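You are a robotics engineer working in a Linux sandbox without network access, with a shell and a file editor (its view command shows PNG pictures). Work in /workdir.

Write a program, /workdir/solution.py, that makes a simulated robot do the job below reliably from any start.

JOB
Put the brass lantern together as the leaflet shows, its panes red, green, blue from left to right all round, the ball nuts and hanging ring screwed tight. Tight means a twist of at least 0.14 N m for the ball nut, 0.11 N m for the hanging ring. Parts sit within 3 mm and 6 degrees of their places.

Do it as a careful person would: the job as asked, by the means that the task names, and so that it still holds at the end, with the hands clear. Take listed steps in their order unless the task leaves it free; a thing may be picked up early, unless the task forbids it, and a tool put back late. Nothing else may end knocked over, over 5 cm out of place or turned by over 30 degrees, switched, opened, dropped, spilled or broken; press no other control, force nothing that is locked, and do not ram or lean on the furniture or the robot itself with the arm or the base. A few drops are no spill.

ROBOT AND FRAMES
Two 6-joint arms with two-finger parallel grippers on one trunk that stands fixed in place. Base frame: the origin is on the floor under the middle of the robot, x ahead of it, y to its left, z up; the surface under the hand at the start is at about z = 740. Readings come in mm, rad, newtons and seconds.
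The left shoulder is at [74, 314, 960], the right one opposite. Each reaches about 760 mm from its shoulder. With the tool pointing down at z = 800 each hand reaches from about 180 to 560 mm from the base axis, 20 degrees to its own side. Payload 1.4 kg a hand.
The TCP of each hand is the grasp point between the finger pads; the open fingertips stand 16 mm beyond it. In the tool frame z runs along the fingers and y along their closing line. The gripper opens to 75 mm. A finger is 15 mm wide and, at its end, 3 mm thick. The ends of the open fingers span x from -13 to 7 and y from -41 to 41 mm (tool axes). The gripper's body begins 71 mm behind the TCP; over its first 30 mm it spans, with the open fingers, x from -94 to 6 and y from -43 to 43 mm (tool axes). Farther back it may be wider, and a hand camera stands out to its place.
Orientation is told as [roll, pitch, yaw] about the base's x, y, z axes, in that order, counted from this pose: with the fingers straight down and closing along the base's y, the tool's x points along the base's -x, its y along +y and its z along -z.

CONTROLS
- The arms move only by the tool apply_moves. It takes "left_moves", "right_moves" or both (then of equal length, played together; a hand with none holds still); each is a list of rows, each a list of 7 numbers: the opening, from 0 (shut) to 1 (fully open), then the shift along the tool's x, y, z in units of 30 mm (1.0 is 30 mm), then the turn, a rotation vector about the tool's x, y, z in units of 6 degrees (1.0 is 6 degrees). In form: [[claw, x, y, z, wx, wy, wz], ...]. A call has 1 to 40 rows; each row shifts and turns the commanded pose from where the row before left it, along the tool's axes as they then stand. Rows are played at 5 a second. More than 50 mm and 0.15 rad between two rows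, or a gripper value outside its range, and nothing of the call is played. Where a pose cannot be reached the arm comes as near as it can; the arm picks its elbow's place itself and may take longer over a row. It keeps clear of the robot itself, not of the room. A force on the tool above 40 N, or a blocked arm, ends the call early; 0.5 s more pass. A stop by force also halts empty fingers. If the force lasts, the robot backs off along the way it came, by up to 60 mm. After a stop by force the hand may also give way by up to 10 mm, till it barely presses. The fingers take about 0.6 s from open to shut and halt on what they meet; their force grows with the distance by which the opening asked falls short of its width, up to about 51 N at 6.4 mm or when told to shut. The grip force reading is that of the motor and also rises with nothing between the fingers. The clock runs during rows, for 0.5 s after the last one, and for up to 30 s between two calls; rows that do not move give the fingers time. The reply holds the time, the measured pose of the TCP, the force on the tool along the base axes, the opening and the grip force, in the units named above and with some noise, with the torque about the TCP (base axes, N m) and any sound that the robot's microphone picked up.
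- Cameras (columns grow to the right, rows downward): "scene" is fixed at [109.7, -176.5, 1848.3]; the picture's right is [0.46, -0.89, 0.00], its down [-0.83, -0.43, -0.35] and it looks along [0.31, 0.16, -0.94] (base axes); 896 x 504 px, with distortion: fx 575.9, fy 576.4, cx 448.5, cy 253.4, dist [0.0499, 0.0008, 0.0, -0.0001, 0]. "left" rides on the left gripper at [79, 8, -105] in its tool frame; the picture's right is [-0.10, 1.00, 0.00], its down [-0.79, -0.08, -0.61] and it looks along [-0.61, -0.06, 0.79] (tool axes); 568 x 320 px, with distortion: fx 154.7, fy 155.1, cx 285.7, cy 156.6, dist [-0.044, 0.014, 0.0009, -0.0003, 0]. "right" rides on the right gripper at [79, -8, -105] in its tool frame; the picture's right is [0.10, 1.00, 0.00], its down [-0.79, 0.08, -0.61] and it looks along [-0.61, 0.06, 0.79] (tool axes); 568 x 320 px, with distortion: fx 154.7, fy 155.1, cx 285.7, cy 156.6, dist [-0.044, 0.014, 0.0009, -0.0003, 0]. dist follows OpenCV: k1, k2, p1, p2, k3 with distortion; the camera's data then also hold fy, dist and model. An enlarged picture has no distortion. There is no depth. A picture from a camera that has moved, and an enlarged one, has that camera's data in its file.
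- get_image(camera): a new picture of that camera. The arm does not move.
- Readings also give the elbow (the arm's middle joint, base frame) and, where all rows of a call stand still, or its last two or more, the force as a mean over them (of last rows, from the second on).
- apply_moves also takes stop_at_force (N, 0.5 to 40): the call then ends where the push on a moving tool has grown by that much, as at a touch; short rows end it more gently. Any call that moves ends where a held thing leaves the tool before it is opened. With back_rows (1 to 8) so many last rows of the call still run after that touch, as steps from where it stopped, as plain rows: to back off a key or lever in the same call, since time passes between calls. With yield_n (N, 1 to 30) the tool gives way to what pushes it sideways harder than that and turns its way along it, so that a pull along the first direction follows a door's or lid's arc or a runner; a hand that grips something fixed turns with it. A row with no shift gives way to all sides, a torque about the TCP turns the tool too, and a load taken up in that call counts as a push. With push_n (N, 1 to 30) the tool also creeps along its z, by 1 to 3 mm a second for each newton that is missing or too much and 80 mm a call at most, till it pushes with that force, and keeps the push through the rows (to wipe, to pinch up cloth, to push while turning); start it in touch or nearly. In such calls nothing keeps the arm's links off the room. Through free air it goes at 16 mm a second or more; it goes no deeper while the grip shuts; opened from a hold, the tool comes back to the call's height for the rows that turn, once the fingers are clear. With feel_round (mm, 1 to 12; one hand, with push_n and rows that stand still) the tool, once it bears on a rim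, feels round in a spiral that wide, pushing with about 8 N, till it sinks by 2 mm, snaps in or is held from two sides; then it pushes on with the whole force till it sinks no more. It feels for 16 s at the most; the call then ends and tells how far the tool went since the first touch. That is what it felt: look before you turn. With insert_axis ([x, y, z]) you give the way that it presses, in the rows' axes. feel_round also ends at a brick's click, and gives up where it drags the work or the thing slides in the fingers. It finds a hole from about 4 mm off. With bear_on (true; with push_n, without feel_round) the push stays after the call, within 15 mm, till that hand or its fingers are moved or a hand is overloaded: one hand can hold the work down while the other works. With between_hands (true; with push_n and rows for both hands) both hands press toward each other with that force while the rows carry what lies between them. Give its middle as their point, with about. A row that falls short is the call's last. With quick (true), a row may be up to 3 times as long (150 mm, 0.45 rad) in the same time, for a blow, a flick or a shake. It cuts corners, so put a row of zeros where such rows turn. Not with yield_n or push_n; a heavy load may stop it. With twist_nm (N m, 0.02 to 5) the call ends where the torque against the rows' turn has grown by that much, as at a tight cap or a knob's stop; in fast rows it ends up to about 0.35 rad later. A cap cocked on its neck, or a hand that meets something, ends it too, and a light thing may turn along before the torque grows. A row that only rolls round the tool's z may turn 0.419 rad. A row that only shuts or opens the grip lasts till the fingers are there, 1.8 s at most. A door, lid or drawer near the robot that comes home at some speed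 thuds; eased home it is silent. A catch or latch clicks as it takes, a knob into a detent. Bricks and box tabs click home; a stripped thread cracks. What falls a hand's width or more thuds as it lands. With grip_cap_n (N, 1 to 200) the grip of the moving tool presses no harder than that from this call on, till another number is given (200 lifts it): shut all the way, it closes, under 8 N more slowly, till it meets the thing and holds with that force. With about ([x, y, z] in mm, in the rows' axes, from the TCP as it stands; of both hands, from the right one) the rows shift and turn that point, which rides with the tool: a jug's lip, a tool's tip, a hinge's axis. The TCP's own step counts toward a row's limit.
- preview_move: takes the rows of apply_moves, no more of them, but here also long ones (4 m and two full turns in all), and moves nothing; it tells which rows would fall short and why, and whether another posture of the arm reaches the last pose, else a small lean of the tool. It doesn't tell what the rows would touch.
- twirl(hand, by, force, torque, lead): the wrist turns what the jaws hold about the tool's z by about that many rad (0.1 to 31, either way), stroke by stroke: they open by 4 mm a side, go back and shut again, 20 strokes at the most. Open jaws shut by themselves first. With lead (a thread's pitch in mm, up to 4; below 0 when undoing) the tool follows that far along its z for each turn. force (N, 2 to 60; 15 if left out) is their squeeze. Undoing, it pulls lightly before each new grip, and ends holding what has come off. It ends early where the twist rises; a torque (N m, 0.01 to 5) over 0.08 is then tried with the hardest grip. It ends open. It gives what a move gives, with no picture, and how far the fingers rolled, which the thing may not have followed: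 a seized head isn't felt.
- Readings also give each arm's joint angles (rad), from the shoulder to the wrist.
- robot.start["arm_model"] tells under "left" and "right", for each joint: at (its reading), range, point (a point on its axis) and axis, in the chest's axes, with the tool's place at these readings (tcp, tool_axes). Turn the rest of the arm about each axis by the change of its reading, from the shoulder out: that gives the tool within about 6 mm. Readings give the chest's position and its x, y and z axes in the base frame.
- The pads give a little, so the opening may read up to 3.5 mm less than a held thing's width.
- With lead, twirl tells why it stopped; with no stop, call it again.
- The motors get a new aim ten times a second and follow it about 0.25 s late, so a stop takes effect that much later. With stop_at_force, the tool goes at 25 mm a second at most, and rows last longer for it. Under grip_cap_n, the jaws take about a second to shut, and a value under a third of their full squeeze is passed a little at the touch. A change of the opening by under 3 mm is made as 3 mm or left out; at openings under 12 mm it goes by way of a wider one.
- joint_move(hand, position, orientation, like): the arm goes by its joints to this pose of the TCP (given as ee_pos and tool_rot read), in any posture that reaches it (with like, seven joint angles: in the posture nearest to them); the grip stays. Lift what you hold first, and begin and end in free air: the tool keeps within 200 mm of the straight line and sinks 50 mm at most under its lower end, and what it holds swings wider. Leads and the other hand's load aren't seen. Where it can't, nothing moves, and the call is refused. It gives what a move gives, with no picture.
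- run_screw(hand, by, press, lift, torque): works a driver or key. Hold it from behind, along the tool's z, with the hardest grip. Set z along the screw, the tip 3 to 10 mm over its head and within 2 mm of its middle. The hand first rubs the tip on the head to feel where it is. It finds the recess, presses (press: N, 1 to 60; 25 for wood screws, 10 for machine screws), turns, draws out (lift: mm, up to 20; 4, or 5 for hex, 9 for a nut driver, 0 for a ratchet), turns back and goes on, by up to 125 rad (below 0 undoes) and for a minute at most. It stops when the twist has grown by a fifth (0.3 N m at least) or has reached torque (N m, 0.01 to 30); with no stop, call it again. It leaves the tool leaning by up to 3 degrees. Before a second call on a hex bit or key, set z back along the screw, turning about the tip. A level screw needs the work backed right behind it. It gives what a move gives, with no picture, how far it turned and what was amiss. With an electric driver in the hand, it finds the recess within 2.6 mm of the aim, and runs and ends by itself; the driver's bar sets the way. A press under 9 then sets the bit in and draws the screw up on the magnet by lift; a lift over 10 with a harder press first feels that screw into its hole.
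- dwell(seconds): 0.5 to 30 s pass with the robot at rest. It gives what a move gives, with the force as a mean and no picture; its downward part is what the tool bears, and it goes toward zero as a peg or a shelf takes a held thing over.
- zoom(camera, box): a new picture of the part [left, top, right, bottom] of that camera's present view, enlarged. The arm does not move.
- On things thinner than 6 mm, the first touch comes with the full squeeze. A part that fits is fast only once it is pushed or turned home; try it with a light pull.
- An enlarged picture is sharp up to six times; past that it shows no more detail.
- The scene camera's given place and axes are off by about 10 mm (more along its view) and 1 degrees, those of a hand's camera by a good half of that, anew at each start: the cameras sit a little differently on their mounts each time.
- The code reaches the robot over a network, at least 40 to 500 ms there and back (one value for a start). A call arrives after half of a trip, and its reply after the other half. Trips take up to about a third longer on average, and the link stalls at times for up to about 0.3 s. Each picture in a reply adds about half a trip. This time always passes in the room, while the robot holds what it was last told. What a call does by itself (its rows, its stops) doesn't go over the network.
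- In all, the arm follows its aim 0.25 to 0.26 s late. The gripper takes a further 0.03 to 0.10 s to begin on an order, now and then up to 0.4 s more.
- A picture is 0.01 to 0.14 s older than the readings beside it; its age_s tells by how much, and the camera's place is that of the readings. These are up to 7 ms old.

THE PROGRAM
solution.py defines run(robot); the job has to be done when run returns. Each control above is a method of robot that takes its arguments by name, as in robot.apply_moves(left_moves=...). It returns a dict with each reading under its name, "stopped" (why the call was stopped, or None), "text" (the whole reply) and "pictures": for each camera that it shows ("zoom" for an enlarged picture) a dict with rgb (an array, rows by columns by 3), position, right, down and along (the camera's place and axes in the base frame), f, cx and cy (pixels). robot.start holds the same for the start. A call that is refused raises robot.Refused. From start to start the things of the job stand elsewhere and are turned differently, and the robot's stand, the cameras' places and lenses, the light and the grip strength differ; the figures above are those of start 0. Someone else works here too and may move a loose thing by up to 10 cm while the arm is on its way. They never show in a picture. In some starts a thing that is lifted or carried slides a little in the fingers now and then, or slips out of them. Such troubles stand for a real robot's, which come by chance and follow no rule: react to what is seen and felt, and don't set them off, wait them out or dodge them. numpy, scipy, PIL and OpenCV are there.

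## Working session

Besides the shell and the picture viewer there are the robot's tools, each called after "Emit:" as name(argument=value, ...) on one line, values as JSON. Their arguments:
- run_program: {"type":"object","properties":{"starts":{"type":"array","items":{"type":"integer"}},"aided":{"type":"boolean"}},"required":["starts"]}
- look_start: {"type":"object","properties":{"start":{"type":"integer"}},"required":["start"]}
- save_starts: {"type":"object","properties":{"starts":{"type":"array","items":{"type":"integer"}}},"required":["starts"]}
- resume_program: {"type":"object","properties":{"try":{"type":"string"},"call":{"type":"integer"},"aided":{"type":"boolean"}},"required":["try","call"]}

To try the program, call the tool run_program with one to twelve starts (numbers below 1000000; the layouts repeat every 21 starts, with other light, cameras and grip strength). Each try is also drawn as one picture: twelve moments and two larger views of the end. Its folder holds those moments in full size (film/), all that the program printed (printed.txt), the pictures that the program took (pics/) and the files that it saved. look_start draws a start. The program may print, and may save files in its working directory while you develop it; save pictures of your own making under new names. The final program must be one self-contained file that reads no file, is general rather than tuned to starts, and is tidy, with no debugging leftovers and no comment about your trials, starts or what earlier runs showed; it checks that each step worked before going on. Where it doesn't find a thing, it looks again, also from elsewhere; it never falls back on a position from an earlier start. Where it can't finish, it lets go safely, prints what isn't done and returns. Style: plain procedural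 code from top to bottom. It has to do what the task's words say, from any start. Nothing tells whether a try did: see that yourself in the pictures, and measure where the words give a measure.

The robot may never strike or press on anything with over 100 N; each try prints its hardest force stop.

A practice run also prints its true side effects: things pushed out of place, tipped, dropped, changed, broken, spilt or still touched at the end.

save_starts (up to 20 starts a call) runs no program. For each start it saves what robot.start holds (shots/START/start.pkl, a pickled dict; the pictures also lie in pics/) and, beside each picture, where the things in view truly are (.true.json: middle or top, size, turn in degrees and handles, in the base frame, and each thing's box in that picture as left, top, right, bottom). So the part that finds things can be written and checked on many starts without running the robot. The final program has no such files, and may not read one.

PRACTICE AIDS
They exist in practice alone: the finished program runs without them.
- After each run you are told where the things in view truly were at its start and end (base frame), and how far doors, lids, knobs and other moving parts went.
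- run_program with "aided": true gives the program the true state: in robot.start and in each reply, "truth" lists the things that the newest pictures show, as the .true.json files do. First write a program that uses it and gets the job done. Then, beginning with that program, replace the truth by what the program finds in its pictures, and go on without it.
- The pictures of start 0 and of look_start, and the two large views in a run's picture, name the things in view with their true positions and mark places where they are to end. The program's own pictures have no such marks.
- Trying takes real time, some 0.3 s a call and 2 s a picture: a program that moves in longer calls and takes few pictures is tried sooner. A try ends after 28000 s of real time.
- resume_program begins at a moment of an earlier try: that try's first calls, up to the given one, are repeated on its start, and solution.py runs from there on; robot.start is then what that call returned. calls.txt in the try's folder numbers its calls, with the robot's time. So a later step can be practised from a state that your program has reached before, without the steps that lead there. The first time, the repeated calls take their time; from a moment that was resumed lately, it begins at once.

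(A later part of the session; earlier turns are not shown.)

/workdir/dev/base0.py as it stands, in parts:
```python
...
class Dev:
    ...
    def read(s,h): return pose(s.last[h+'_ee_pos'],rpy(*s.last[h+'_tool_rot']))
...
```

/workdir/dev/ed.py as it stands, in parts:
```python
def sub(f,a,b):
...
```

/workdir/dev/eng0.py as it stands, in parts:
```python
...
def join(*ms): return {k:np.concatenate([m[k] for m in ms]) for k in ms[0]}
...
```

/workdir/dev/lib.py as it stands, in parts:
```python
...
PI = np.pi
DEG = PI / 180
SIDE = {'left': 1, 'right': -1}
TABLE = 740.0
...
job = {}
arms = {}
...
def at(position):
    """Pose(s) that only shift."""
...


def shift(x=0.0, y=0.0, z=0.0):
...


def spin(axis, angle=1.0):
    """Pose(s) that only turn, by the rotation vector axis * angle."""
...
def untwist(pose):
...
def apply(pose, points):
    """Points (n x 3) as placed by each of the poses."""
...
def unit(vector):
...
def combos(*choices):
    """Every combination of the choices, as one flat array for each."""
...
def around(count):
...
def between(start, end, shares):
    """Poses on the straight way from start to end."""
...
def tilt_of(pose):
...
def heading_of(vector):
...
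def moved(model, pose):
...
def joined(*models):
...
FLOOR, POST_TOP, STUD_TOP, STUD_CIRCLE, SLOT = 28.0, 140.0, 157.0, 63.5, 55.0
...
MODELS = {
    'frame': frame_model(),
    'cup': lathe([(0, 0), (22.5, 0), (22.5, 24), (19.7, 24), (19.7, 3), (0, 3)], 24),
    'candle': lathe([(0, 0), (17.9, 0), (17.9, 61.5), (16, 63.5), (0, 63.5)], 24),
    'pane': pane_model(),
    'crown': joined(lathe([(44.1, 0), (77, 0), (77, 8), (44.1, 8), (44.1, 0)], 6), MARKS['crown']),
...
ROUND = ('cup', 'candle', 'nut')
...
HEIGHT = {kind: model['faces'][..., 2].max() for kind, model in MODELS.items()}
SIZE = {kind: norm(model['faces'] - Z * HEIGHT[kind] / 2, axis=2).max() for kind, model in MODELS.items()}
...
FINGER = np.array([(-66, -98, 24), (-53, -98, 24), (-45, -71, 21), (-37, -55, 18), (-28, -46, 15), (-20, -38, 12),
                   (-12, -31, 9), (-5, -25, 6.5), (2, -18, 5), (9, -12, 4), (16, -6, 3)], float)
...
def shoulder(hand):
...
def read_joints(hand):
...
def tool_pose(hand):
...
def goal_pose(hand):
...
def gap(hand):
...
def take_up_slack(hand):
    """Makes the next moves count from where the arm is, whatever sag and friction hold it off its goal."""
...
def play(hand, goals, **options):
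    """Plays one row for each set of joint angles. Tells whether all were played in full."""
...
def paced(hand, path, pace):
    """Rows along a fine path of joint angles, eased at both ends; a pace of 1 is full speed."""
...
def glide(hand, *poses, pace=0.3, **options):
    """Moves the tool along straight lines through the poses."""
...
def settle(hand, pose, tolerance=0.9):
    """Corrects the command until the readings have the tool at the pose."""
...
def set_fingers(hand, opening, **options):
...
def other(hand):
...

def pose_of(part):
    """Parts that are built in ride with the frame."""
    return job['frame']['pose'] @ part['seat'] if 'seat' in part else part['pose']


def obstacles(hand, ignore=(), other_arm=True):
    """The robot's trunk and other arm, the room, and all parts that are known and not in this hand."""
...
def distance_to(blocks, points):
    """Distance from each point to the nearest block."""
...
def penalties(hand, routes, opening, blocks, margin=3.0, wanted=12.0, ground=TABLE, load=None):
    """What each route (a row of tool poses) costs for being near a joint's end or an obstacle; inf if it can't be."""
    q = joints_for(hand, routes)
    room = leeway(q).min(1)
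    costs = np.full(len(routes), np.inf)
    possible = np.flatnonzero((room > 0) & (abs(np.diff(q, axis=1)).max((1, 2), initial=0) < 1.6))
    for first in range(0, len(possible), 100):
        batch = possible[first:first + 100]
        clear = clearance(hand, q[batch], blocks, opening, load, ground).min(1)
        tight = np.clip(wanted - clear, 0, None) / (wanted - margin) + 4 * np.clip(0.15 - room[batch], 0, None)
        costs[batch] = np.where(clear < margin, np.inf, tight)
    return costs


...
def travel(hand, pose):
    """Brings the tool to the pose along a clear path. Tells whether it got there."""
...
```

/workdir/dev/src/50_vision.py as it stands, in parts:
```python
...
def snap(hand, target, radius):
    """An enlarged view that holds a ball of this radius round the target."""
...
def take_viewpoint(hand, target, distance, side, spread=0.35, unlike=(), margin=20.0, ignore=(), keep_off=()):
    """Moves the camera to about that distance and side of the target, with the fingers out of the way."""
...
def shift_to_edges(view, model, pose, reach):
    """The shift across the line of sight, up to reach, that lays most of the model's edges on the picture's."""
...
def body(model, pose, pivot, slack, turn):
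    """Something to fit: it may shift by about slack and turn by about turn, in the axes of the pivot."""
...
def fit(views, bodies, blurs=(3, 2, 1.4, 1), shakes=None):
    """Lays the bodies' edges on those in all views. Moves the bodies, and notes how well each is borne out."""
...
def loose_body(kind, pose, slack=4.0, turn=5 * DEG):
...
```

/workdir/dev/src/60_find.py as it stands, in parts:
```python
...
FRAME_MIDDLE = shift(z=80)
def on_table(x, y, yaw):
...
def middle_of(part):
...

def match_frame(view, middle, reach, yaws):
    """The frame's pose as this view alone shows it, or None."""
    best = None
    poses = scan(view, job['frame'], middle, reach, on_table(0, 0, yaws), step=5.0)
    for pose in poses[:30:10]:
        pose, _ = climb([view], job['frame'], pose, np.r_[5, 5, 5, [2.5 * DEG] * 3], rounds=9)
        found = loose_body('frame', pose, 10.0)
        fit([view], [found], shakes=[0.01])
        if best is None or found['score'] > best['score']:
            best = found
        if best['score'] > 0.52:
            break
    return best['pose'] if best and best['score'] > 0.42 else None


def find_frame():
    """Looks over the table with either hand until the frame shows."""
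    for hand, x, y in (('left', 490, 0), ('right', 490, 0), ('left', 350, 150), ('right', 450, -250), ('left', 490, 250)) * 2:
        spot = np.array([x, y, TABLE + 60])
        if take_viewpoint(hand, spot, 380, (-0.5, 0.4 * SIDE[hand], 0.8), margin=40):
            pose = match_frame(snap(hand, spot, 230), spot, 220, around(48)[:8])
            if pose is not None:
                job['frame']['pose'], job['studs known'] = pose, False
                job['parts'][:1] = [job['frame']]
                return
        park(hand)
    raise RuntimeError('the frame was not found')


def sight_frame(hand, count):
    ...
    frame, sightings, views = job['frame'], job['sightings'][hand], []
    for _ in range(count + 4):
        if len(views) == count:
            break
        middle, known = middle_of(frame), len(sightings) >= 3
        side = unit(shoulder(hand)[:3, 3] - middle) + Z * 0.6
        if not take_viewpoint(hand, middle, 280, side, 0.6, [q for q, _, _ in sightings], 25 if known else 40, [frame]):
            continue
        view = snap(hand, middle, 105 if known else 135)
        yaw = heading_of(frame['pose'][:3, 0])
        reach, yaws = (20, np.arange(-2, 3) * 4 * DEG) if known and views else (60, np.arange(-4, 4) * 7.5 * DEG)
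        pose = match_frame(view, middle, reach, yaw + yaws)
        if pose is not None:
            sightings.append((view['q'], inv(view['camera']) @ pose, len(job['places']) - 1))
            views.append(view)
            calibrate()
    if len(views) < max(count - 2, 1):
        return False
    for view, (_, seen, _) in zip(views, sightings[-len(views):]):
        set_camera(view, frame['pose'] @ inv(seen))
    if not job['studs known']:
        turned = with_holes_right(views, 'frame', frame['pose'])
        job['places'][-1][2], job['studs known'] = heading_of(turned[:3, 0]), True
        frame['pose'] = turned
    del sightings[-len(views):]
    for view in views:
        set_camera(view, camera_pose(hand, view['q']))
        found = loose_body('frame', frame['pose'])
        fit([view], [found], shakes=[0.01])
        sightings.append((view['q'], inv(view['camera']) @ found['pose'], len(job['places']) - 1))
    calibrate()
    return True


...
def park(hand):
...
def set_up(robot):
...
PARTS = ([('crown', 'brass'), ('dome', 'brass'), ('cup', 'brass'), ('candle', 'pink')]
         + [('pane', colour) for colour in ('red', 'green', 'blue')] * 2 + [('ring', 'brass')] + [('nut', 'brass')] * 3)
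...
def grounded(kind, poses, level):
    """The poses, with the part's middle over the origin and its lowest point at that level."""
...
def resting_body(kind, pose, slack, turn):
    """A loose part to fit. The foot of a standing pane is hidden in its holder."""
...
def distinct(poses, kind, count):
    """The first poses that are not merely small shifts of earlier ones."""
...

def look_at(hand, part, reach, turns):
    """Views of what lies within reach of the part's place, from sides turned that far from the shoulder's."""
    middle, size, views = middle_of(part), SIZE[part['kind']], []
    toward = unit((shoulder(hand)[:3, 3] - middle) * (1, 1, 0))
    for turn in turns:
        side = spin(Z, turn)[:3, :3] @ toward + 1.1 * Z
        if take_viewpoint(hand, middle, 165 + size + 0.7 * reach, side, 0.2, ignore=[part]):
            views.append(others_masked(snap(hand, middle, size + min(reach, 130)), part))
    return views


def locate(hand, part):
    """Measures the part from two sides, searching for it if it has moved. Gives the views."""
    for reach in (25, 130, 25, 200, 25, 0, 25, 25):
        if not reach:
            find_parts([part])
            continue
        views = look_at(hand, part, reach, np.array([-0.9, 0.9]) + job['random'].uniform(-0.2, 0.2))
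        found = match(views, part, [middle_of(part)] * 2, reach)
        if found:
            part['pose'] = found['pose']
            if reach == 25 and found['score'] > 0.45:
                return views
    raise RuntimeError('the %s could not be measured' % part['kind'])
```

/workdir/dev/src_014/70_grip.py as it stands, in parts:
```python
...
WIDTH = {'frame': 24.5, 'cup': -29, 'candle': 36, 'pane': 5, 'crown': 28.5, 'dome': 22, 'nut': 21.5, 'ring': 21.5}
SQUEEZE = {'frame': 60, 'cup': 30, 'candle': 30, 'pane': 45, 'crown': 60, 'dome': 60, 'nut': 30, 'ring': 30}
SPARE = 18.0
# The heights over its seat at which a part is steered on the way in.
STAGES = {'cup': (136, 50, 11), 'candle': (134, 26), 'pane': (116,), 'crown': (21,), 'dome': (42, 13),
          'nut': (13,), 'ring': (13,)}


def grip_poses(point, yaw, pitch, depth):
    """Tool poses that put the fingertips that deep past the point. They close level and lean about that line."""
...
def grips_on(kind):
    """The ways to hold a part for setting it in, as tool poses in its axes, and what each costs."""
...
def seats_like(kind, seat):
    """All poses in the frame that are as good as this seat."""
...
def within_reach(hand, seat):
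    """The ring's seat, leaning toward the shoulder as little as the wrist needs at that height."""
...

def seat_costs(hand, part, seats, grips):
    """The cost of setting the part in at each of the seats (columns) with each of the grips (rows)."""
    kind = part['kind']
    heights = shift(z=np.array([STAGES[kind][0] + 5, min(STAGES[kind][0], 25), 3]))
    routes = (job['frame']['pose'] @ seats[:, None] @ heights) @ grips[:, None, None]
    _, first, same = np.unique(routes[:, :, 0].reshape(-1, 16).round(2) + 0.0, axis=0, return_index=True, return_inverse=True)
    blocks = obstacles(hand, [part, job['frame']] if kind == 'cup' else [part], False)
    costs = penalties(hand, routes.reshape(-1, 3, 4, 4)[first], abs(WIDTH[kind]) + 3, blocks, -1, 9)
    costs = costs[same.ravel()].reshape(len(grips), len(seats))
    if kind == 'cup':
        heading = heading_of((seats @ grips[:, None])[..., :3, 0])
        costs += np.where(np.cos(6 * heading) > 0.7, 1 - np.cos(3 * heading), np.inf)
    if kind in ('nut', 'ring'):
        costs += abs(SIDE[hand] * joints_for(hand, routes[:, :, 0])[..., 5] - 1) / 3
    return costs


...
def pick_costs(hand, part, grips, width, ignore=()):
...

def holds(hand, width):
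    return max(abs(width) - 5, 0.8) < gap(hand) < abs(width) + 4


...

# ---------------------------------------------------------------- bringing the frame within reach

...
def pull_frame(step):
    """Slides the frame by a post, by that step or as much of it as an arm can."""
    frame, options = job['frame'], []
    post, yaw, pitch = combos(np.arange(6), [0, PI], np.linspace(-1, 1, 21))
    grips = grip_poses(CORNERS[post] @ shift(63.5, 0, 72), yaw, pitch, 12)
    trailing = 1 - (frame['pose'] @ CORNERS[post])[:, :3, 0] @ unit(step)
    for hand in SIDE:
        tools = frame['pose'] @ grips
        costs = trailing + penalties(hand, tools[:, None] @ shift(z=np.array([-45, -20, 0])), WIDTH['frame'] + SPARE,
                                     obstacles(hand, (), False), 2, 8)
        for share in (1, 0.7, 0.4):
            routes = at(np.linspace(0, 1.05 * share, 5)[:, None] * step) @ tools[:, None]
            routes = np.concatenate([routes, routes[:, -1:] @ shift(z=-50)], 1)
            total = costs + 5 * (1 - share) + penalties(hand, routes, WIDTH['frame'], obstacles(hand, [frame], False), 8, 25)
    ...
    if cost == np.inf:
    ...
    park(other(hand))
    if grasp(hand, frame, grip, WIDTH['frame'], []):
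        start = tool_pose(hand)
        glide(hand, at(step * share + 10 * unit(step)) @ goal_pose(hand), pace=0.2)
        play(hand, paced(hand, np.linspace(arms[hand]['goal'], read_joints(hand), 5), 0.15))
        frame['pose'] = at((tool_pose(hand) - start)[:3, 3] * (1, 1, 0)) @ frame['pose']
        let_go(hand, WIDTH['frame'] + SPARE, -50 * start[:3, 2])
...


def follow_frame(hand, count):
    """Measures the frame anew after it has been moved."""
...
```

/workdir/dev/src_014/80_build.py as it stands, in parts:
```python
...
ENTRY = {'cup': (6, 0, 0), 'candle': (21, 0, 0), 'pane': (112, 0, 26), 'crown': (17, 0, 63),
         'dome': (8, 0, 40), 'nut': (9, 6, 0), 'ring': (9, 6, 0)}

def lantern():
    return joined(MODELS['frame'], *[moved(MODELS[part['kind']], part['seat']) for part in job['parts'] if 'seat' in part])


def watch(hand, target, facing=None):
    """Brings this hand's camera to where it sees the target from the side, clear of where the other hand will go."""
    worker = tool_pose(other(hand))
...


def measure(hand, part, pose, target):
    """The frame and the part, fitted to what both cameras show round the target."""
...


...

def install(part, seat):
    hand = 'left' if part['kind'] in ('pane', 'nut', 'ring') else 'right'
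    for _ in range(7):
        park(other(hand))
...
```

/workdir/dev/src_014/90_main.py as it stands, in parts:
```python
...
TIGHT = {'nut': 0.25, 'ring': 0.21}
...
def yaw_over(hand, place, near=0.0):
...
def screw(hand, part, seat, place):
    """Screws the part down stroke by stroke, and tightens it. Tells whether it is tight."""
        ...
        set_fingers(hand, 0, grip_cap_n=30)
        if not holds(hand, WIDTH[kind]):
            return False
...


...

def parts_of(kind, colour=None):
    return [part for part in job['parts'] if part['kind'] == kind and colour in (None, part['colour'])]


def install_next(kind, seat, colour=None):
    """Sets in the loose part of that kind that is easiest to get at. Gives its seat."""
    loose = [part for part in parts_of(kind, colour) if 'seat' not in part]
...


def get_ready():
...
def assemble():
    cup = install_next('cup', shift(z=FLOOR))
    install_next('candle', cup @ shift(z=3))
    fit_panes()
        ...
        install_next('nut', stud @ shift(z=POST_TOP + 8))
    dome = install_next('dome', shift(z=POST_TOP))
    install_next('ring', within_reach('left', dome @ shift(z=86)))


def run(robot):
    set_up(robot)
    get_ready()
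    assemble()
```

View /tmp/a.png

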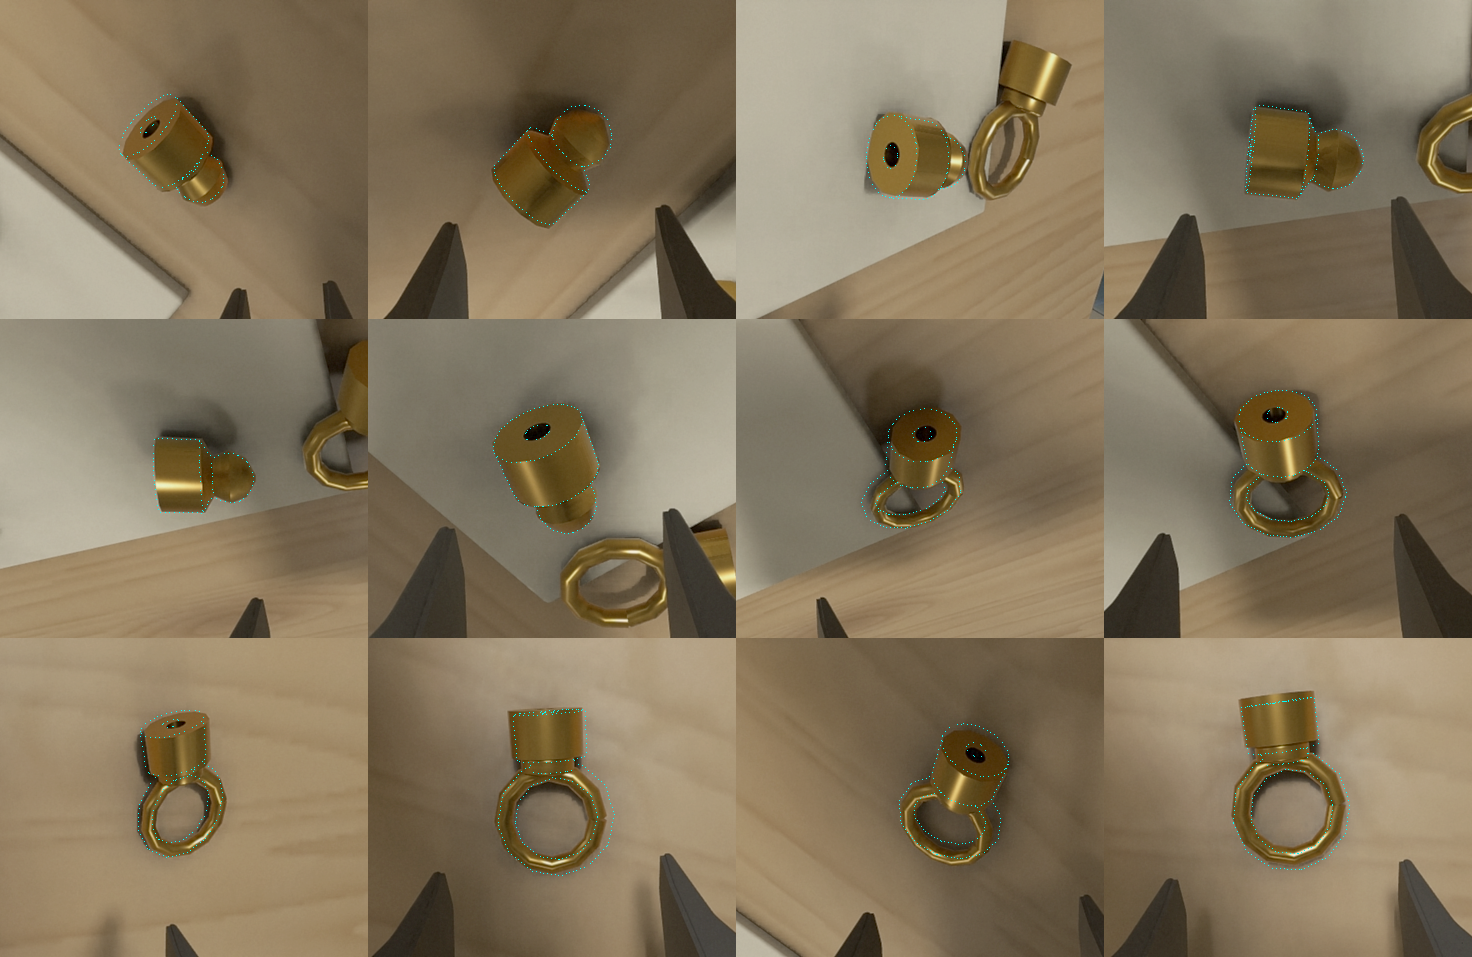

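```bash
cd /workdir/dev; python3 - <<'E'
from ed import sub
sub(6,'''    toward = unit((shoulder(hand)[:3, 3] - middle) * (1, 1, 0))
    for turn in turns:
''','''    toward = unit((shoulder(hand)[:3, 3] - middle) * (1, 1, 0))
    if part['kind'] == 'pane' and tilt_of(part['pose']) < 0.3:
        toward = part['pose'][:3, 1] * np.copysign(1, toward @ part['pose'][:3, 1])
    for turn in np.array([-1, 1]) * job['random'].uniform(0.6, 0.85):
''')
sub(6,'def look_at(hand, part, reach, turns):','def look_at(hand, part, reach):')
sub(6,'''"""Views of what lies within reach of the part's place, from sides turned that far from the shoulder's."""''','''"""Views from two sides of what lies within reach of the part's place."""''')
sub(6,"look_at(hand, part, reach, np.array([-0.9, 0.9]) + job['random'].uniform(-0.2, 0.2))","look_at(hand, part, reach)")
sub(6,"searching for it if it has moved. Gives the views.","searching for it if it has moved.")
sub(6,'''                return views
    raise''','''                return
    raise''')
sub(6,'''def match_frame(view''','''def lantern():
    """The model of the frame with all that is built into it."""
    return joined(MODELS['frame'], *[moved(MODELS[part['kind']], part['seat']) for part in job['parts'] if 'seat' in part])


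def match_frame(view''')
sub(6,'''        found = loose_body('frame', pose, 10.0)
''','''        found = body(lantern(), pose, pose @ FRAME_MIDDLE, 10.0, 5 * DEG)
''')
sub(6,'''        found = loose_body('frame', frame['pose'])
''','''        found = body(lantern(), frame['pose'], frame['pose'] @ FRAME_MIDDLE, 4.0, 5 * DEG)
''')
sub(6,"if known and views else (60, np.arange(-4, 4) * 7.5 * DEG)","if known and views else (90, np.arange(-4, 4) * 7.5 * DEG)")
sub(6,"105 if known else 135)","105 if known and views else 135)")
sub(6,'''        if take_viewpoint(hand, spot, 380,''','''        if arms[hand]['part'] is None and take_viewpoint(hand, spot, 380,''')
sub(4,"+ 4 * np.clip(0.15 - room[batch], 0, None)","+ np.interp(room[batch], (0, 0.04, 0.15), (1.5, 0.45, 0))")

s=open('src/70_grip.py').read()
a=s.index('def holds(hand, width):'); b=s.index('# ---------------------------------------------------------------- bringing the frame')
s=s[:a]+'''def holds(hand, part):
    return max(abs(part['width']) - 5, 0.8) < gap(hand) < abs(part['width']) + 4


def shut_on(hand, part):
    set_fingers(hand, 0 if part['width'] > 0 else 8 - part['width'], grip_cap_n=SQUEEZE[part['kind']])
    arms[hand]['part'] = part if holds(hand, part) else None
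    return holds(hand, part)


def grasp(hand, part, grip, width):
    """Checks the part's place once more from just before it, and shuts the fingers on it."""
    kind = part['kind']
    set_fingers(hand, abs(width + SPARE))
    if not travel(hand, part['pose'] @ grip @ shift(z=-45)):
        return False
    near = snap(hand, middle_of(part), SIZE[kind] + 20)
    nudge = shift_to_edges(near, resting_body(kind, part['pose'], 1, 1)['model'], part['pose'], 10)
    found = resting_body(kind, at(nudge) @ part['pose'], 2.0, 0.7 * DEG)
    fit([near], [found], shakes=[0.01])
    if found['score'] < 0.42:
        return False
    part.update(pose=found['pose'], grip=grip, width=width)
    tool = part['pose'] @ grip
    take_up_slack(hand)
    if glide(hand, tool @ shift(z=-20)):
        settle(hand, tool @ shift(z=-20))
        glide(hand, tool, pace=0.2)
        if shut_on(hand, part):
            return True
    let_go(hand, width + SPARE, -45 * tool[:3, 2])
    return False


def let_go(hand, opening, retreat):
    arms[hand]['part'] = None
    set_fingers(hand, abs(opening))
    glide(hand, at(retreat) @ goal_pose(hand))


def lift(hand):
    glide(hand, shift(z=35) @ goal_pose(hand), pace=0.2)
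    return still_holds(hand)


def held_pose(hand):
    return tool_pose(hand) @ inv(arms[hand]['part']['grip'])


def still_holds(hand):
    """Tells whether the part is still in the fingers; if not, notes where to look for it."""
    part = arms[hand]['part']
    if part is not None and not holds(hand, part):
        part['pose'], arms[hand]['part'] = shift(*held_pose(hand)[:2, 3], TABLE), None
    return arms[hand]['part'] is not None


def pick_for(hand, part, seat):
    """Picks the part with a grip that lets it be set in. Gives None if there is no such grip."""
    kind = part['kind']
    grips, own_costs = grips_on(kind)
    for skew in np.array([0, 3, -3, 6, -6, 10, -10] if kind == 'pane' else [0]) * DEG:
        skewed = grips @ shift(z=8) @ spin(X, skew) @ shift(z=-8)
        costs = own_costs + pick_costs(hand, part, skewed, WIDTH[kind])
        best = np.argsort(costs)[:min(np.isfinite(costs).sum(), 120)]
        if len(best):
            costs = costs[best] + seat_costs(hand, part, seats_like(kind, seat), grips[best]).min(1)
            if costs.min() < np.inf:
                choice = best[costs.argmin()]
                held = grasp(hand, part, skewed[choice], WIDTH[kind])
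                part['grip'] = grips[choice]
                return held and lift(hand)
    return None


def free_spots(hand, part):
    """The places on the table before this arm that lie farthest from other things."""
    x, y = combos(job['table_edge'] + np.arange(100, 201, 25), SIDE[hand] * np.arange(100, 481, 20))
    spots = np.c_[x, y, 0 * x + TABLE]
    room = distance_to(obstacles(hand, [part], False), spots + 15 * Z)
    merit = np.minimum(room, 130) - 0.3 * abs(norm(spots[:, :2] - shoulder(hand)[:2, 3], axis=1) - 300)
    return np.array(distinct(at(spots[np.argsort(-merit)]), 'nut', 4))


def best_rest(hand, part, grips, costs, width):
    """The grip and the pose in which to put the part down: nearly upright, or else lying with its top toward the arm."""
    kind, spots = part['kind'], free_spots(hand, part)
    tips = np.array([0, -9, 9, -18, 18, -27, 27, -97, 97]) * DEG
    index, tip = combos(np.arange(len(grips)), tips)
    leaning = grounded(kind, spin(grips[index, :3, 1], tip), 1.0)
    usable = (leaning @ grips[index])[:, 2, 2] < -0.4
    index, tip, leaning = index[usable], tip[usable], leaning[usable]
    choice, heading, spot = combos(np.arange(len(index)), around(12), np.arange(len(spots)))
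    index, tip, rests = index[choice], abs(tip[choice]), spots[spot] @ spin(Z, heading) @ leaning[choice]
    inward = (rests[:, :3, 2] * unit(shoulder(hand) - rests)[:, :3, 3]).sum(1)
    inward = (rests[:, :2, 2] * unit((shoulder(hand) - rests)[:, :2, 3])).sum(1)
    tools = rests @ grips[index]
    routes = np.stack([shift(z=30) @ tools, tools, tools @ shift(z=-45)], 1)
    costs = costs[index] + np.where(tip < 1, 10 * tip, 12 - 5 * inward) + 0.1 * spot
    costs += penalties(hand, routes, abs(width + SPARE), obstacles(hand, [part], False), 0, 12)
    if not np.isfinite(costs).any():
        raise RuntimeError('there is no way to put the %s down' % kind)
    return grips[index[costs.argmin()]], rests[costs.argmin()]


def stand_up(hand, part):
    """Brings a part that lies or is hard to reach to a free spot, as nearly upright as the wrist can turn it."""
    kind, axis = part['kind'], part['pose'][:3, 2]
    if kind not in WAIST:
        raise RuntimeError('the %s cannot be reached' % kind)
    height, width = WAIST[kind]
    if kind in ROUND and abs(axis[2]) < 0.9:
        part['pose'] = at(part['pose'][:3, 3]) @ spin(Z, heading_of(axis)) @ spin(Y, tilt_of(part['pose']))
    yaws = [-PI / 2, PI / 2] if kind == 'ring' else around(24)
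    grips = grip_poses(shift(z=height), *combos(yaws, np.arange(-2.5, 2.51, 0.1)), 4)
    tools = part['pose'] @ grips
    usable = (tools[:, 2, 2] < -0.5) & (abs(tools[:, 2, 1]) < 0.6)
    if kind == 'ring':
        x, _, z = apply(inv(grips), [LOOP_FOOT])[:, 0].T
        usable &= (x > 9.5) | (x < np.interp(z, FINGER[:, 0], FINGER[:, 1]) - 2)
    grips = grips[usable]
    costs = pick_costs(hand, part, grips, width)
    if not np.isfinite(costs).any():
        small = [each for each in job['parts'] if each['kind'] in ('nut', 'ring') and 'seat' not in each]
        costs = pick_costs(hand, part, grips, width, small)
    costs += 6 * abs((part['pose'] @ grips)[:, 2, 1])
    grips, costs = grips[costs < np.inf], costs[costs < np.inf]
    if not len(grips):
        raise RuntimeError('the %s cannot be reached' % kind)
    best = np.union1d(np.argsort(costs + 4 * grips[:, 2, 2])[:24], np.argsort(costs)[:8])
    grip, rest = best_rest(hand, part, grips[best], costs[best], width)
    return grasp(hand, part, grip, width) and lift(hand) and put_down(hand, rest)


def put_down(hand, rest):
    part = arms[hand]['part']
    tool = rest @ part['grip']
    if not travel(hand, shift(z=30) @ tool) and holds(hand, part):
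        raise RuntimeError('there is no way to put the %s down' % part['kind'])
    if not still_holds(hand):
        return False
    settle(hand, shift(z=30) @ tool)
    glide(hand, shift(z=-2) @ tool, pace=0.15)
    part['pose'] = rest
    let_go(hand, part['width'] + SPARE + 12 * (part['kind'] == 'ring'), -45 * tool[:3, 2])
    return True


def set_aside(hand):
    """Puts down on a free spot what the hand holds."""
    if still_holds(hand):
        part = arms[hand]['part']
        put_down(hand, best_rest(hand, part, part['grip'][None], np.zeros(1), part['width'])[1])


'''+s[b:]
s=s.replace("    inward = (rests[:, :3, 2] * unit(shoulder(hand) - rests)[:, :3, 3]).sum(1)\n","")
open('src/70_grip.py','w').write(s)
sub(7,'''SPARE = 18.0
''','''SPARE = 18.0
# Where and how wide a part is gripped to stand it up, and the point of the ring's loop that the fingers must miss.
WAIST = {'ring': (4.5, 21.5), 'nut': (7, 21.5), 'candle': (42, 36), 'cup': (14, 45), 'dome': (79, 22)}
LOOP_FOOT = (0, 0, 16.5)
''')
sub(7,"""'pane': (116,), 'crown': (21,), 'dome': (42, 13),
          'nut': (13,), 'ring': (13,)}""","""'pane': (142, 116), 'crown': (34, 21), 'dome': (42, 13),
          'nut': (18, 13), 'ring': (15, 13)}""")
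sub(7,"min(STAGES[kind][0], 25), 3]","min(STAGES[kind][-1], 25), 3]")
sub(7,"[STAGES[kind][0] + 5, ","[STAGES[kind][0] + 2, ")
sub(7,'''        costs = trailing + penalties(hand, tools''','''        costs = trailing + 1.5 * tools[:, :3, 2] @ unit(step) + penalties(hand, tools''')
sub(7,'''    if grasp(hand, frame, grip, WIDTH['frame'], []):
        start = tool_pose(hand)
        glide(hand, at(step * share + 10 * unit(step)) @ goal_pose(hand), pace=0.2)
        play(hand, paced(hand, np.linspace(arms[hand]['goal'], read_joints(hand), 5), 0.15))
''','''    if grasp(hand, frame, grip, WIDTH['frame']):
        start = tool_pose(hand)
        for _ in range(3):
            rest = step * share + 8 * unit(step) - (tool_pose(hand) - start)[:3, 3] * (1, 1, 0)
            if norm(rest) < 8 or not glide(hand, at(rest) @ goal_pose(hand), pace=0.25):
                break
        play(hand, paced(hand, np.linspace(arms[hand]['goal'], read_joints(hand), 5), 0.25))
''')

s=open('src/80_build.py').read()
a=s.index('def lantern():'); b=s.index('def watch(')
s=s[:a]+s[b:]
a=s.index('def measure(hand'); 
s=s[:a]+'''def measure(hand, part, pose, target, turn=3 * DEG):
    """What is built so far and the part, fitted to what both cameras show round the target."""
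    kind, frame = part['kind'], job['frame']
    views = [snap(eye, target, max(SIZE[kind] + 20, 50)) for eye in (hand, other(hand))]
    model = moved(MODELS['dome'], parts_of('dome')[0]['seat']) if kind == 'ring' else lantern()
    base = body(model, frame['pose'], at(target), 2.0, (2.0 if kind == 'ring' else 0.5) * DEG)
    found = loose_body(kind, pose, 3.0, turn)
    fit(views, [base, found], (8, 6, 4, 3, 2, 1.4, 1, 1), [0.01, 1.5])
    if min(found['scores']) < 0.42 < base['scores'][0]:
        rival = search_near(views, part, pose, base)
        found = rival if rival['score'] > found['score'] + 0.06 else found
    if kind != 'ring' and base['score'] > 0.5:
        frame['pose'] = on_table(*base['pose'][:2, 3], heading_of(base['pose'][:3, 0]))
    return base, found


def search_near(views, part, pose, base):
    """The part's fit when it has slid or turned too far for its edges to be caught directly."""
    kind, rivals = part['kind'], []
    pivot = tool_pose(views[0]['hand'])
    for angle in np.array([0, -10, 10, -20, 20]) * DEG:
        turned = pivot @ spin(Y, angle) @ inv(pivot) @ pose
        turned = at(shift_to_edges(views[1], MODELS[kind], turned, 14)) @ turned
        rivals.append(loose_body(kind, turned, 5.0, 5 * DEG))
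        fit(views, [dict(base), rivals[-1]], (6, 4, 3, 2, 1.4, 1), [0.01, 1.5])
    return max(rivals, key=lambda rival: rival['score'])


def steer(hand, part, seat, heights):
    """Brings the held part over its seat, down through the heights. Gives the seat's pose as this arm sees it, or None."""
    kind, heights, tries = part['kind'], list(heights), 0
    place = job['frame']['pose'] @ seat
    while tries < 6:
        target = (place @ shift(z=heights[0] + (20 if kind == 'pane' else 0)))[:3, 3]
        base, found = measure(hand, part, held_pose(hand), target)
        if not holds(hand, part) or min(base['score'], found['score']) < 0.35:
            return None
        if kind == 'cup':
            found['pose'][:3, :3] = held_pose(hand)[:3, :3]
        if min(found['scores']) > 0.4 or (kind != 'cup' and found['scores'][1] > 0.4):
            part['grip'] = inv(found['pose']) @ tool_pose(hand)
        place, tries = base['pose'] @ seat, tries + 1
        error = untwist(inv(place @ shift(z=heights[0])) @ held_pose(hand))
        miss = np.hypot(norm(error[:2]), ENTRY[kind][2] * error[5]) + 12 * norm(error[3:5])
        if len(heights) == 1 and abs(error[2]) < 2.5 and miss < 0.65 + 0.25 * tries:
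            return place
        if len(heights) > 1 and miss < 4:
            heights, tries = heights[1:], 0
        goal = between(held_pose(hand), place @ shift(z=heights[0]), [max(1 - 0.2 * tries, 0.6) if miss < 4 else 1])[0]
        take_up_slack(hand)
        glide(hand, goal @ part['grip'], pace=0.2)
    return place if len(heights) == 1 and miss < 3.5 else None


def height_over(hand, place):
    return (inv(place) @ held_pose(hand))[2, 3]


def enter(hand, part, place):
    """Dabs the part onto its place, each time a little elsewhere, until it goes in."""
    entry, end, _ = ENTRY[part['kind']]
    take_up_slack(hand)
    top, down = goal_pose(hand), shift(z=entry - 8 - height_over(hand, place))
    for attempt in range(7):
        aside = spin(Z, 2.4 * attempt) @ shift(0.5 * attempt ** 0.5) @ spin(Z, -2.4 * attempt) @ top
        glide(hand, *[aside, aside][:2 * attempt], down @ aside, pace=0.1)
        if height_over(hand, place) < max(entry - 3.5, end + 1):
            return True
    glide(hand, top)
    return False


def lower(hand, part, place):
    """Lowers a part that has entered, a little at a time. Tells whether it is far enough down to be let go."""
    end = ENTRY[part['kind']][1]
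    for _ in range(8):
        height = height_over(hand, place)
        if height < end + 3:
            return True
        step = min(height - end + 1, 40 if height > 45 else 25)
        take_up_slack(hand)
        glide(hand, shift(z=-step) @ goal_pose(hand), pace=0.17)
        if height - height_over(hand, place) < step - 3:
            if height_over(hand, place) < end + (20 if part['kind'] == 'pane' else 5):
                return True
            glide(hand, shift(z=step - height + height_over(hand, place)) @ goal_pose(hand))
    return False


def rise_to(hand, place, height):
    glide(hand, shift(z=height - height_over(hand, place)) @ goal_pose(hand), pace=0.2)


def bring_over(hand, part, seat):
    """Carries the held part to just above the frame. Gives the best way round for it, or None."""
    kind, seats = part['kind'], seats_like(part['kind'], seat)
    costs = seat_costs(hand, part, seats, part['grip'][None])[0]
    if costs.min() == np.inf:
        costs = seat_costs(hand, part, seats, part['grip'][None], -12)[0]
    seat = seats[costs.argmin()]
    over = job['frame']['pose'] @ seat @ shift(z=STAGES[kind][0])
    park(other(hand))
    if costs.min() == np.inf or not travel(hand, shift(z=4) @ over @ part['grip']):
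        return None
    take_up_slack(hand)
    glide(hand, over @ part['grip'], pace=0.15)
    target = over[:3, 3] - Z * STAGES[kind][0] / 4
    return seat if watch(other(hand), target, over[:3, 1] if kind == 'pane' else None) else None


def release(hand, part, seat, place):
    """Lets go of the part and checks it. Takes it again if it lies just beside its seat."""
    kind, tool, believed = part['kind'], goal_pose(hand), held_pose(hand)
    if kind == 'ring':
        seat = seat @ spin(Z, yaw_over(hand, place))
    let_go(hand, 75 if kind == 'ring' else part['width'] + 12, Z * {'cup': 110, 'candle': 85, 'ring': 8}.get(kind, 35))
    pose = job['frame']['pose'] @ seat
    base, found = measure(hand, part, pose, (pose @ shift(z=HEIGHT[kind] / 2))[:3, 3], 1 * DEG)
    part['pose'], error = found['pose'], untwist(inv(base['pose'] @ seat) @ found['pose'])
    if found['score'] < 0.35:
        return False
    if abs(error[2]) < 3 and abs(error[1]) < 4 and abs(error[0]) < 7 and norm(error[3:5]) < 5 * DEG:
        part['seat'] = seat
    elif norm(error[:2]) < 10 and norm(error[3:5]) < 12 * DEG:
        tool = at((found['pose'] - believed)[:3, 3]) @ tool
        glide(hand, shift(z=20) @ tool, tool, pace=0.2)
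        if not shut_on(hand, part):
            let_go(hand, part['width'] + 12, Z * 60)
    return 'seat' in part


def set_in(hand, part, seat):
    """Sets the held part in. Tells whether it sits; if not, the hand may still hold it."""
    kind, heights = part['kind'], STAGES[part['kind']]
    seat = bring_over(hand, part, seat)
    if seat is None:
        return False
    for _ in range(4):
        place = steer(hand, part, seat, heights)
        if place is None:
            break
        if enter(hand, part, place) and lower(hand, part, place):
            tight = kind not in TIGHT or screw(hand, part, seat, place)
            if release(hand, part, seat, place):
                if not tight:
                    raise RuntimeError('the %s is on, but did not get tight' % kind)
                return True
        if not still_holds(hand):
            return False
        heights = STAGES[kind][-2:]
        rise_to(hand, place, heights[0])
    if still_holds(hand):
        rise_to(hand, job['frame']['pose'] @ seat, STAGES[kind][0] + 4)
    return False


def install(part, seat):
    """Picks the part and sets it in, as often as it takes."""
    hand = 'left' if part['kind'] in ('pane', 'nut', 'ring') else 'right'
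    for _ in range(8):
        park(other(hand))
        locate(hand, part)
        if pick_for(hand, part, seat) is None:
            stand_up(hand, part)
        for attempt in range(3):
            if still_holds(hand):
                if attempt:
                    follow_frame(other(hand), 2)
                if set_in(hand, part, seat):
                    return
        set_aside(hand)
    raise RuntimeError('the %s could not be set in' % part['kind'])


'''
open('src/80_build.py','w').write(s)
sub(7,"def seat_costs(hand, part, seats, grips):","def seat_costs(hand, part, seats, grips, margin=-1):")
sub(7,"abs(WIDTH[kind]) + 3, blocks, -1, 9)","abs(WIDTH[kind]) + 3, blocks, margin, 9)")
sub(9,"if not holds(hand, WIDTH[kind]):","if not holds(hand, part):")
sub(9,'''def parts_of(kind, colour=None):
    return [part for part in job['parts'] if part['kind'] == kind and colour in (None, part['colour'])]


''','')
sub(4,'''def pose_of(part):''','''def parts_of(kind, colour=None):
    return [part for part in job['parts'] if part['kind'] == kind and colour in (None, part['colour'])]


def pose_of(part):''')
sub(9,'''    install(part, seat)
    return part['seat']
''','''    install(part, seat)
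''')
sub(9," that is easiest to get at. Gives its seat."," that is easiest to get at.")
sub(9,'''    cup = install_next('cup', shift(z=FLOOR))
    install_next('candle', cup @ shift(z=3))''','''    install_next('cup', shift(z=FLOOR))
    install_next('candle', shift(z=FLOOR + 3))''')
sub(9,'''    dome = install_next('dome', shift(z=POST_TOP))
    install_next('ring', within_reach('left', dome @ shift(z=86)))''','''    install_next('dome', shift(z=POST_TOP))
    install_next('ring', within_reach('left', shift(z=POST_TOP + 86)))''')
sub(9,'''    set_up(robot)
    get_ready()
    assemble()
''','''    set_up(robot)
    try:
        get_ready()
        assemble()
        print('The lantern is put together.')
    except (RuntimeError, robot.Refused) as trouble:
        built = [part['kind'] for part in job['parts'] if 'seat' in part]
        left = [kind for index, (kind, _) in enumerate(PARTS) if [k for k, _ in PARTS[:index]].count(kind) >= built.count(kind)]
        print('Stopped: %s. Not built in: %s.' % (trouble, ', '.join(left) or 'nothing'))
    for hand in SIDE:
        try:
            set_aside(hand)
            park(hand)
        except (RuntimeError, robot.Refused) as trouble:
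            print('The %s hand could not be cleared: %s.' % (hand, trouble))
''')
E
grep -n "park(other(hand))" src/80_build.py; sed -n '/^def screw/,/^# ---/p' src/90_main.py
```

```text
121:    park(other(hand))
180:        park(other(hand))
def screw(hand, part, seat, place):
    """Screws the part down stroke by stroke, and tightens it. Tells whether it is tight."""
    kind, height = part['kind'], ENTRY[part['kind']][1]
    first, span = sweep(hand, place)
    stride = min(span - 0.5, PI) if kind == 'ring' else span - 0.4
    set_fingers(hand, 0, grip_cap_n=30)
    for stroke in range(24):
        start = yaw_over(hand, place, first - span / 2)
        free = start < first - stride or roll(hand, place, start, first - stride, height - 1.5, twist_nm=0.1)
        yaw = yaw_over(hand, place, first - span / 2)
        height = max(height - (start - yaw) / (2 * PI), 0)
        if height < 1.5 and (not free or twist_felt(hand) > 0.08):
            if tighten(hand, kind, place, yaw, first - span) > 0.8 * TIGHT[kind]:
                return True
            yaw = yaw_over(hand, place, first - span / 2)
        set_fingers(hand, 54 if kind == 'ring' else 31)
        again = first if kind == 'nut' else yaw + PI if yaw + PI < first + 0.2 else yaw
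        roll(hand, place, yaw, min(again, first), height)
        if stroke % 4 == 0 or height < 1:
            pose = place @ shift(z=height) @ spin(Z, again)
            base, found = measure(hand, part, pose, pose[:3, 3])
            place, offset = base['pose'] @ seat, (inv(base['pose'] @ seat) @ found['pose'])[:3, 3]
            if found['score'] < 0.3 or norm(offset[:2]) > 3:
                return False
            height = max(offset[2], 0)
            settle(hand, place @ screw_grip(min(again, first), height))
        set_fingers(hand, 0, grip_cap_n=30)
        if not holds(hand, part):
            return False
    return False


# ---------------------------------------------------------------- the job
```

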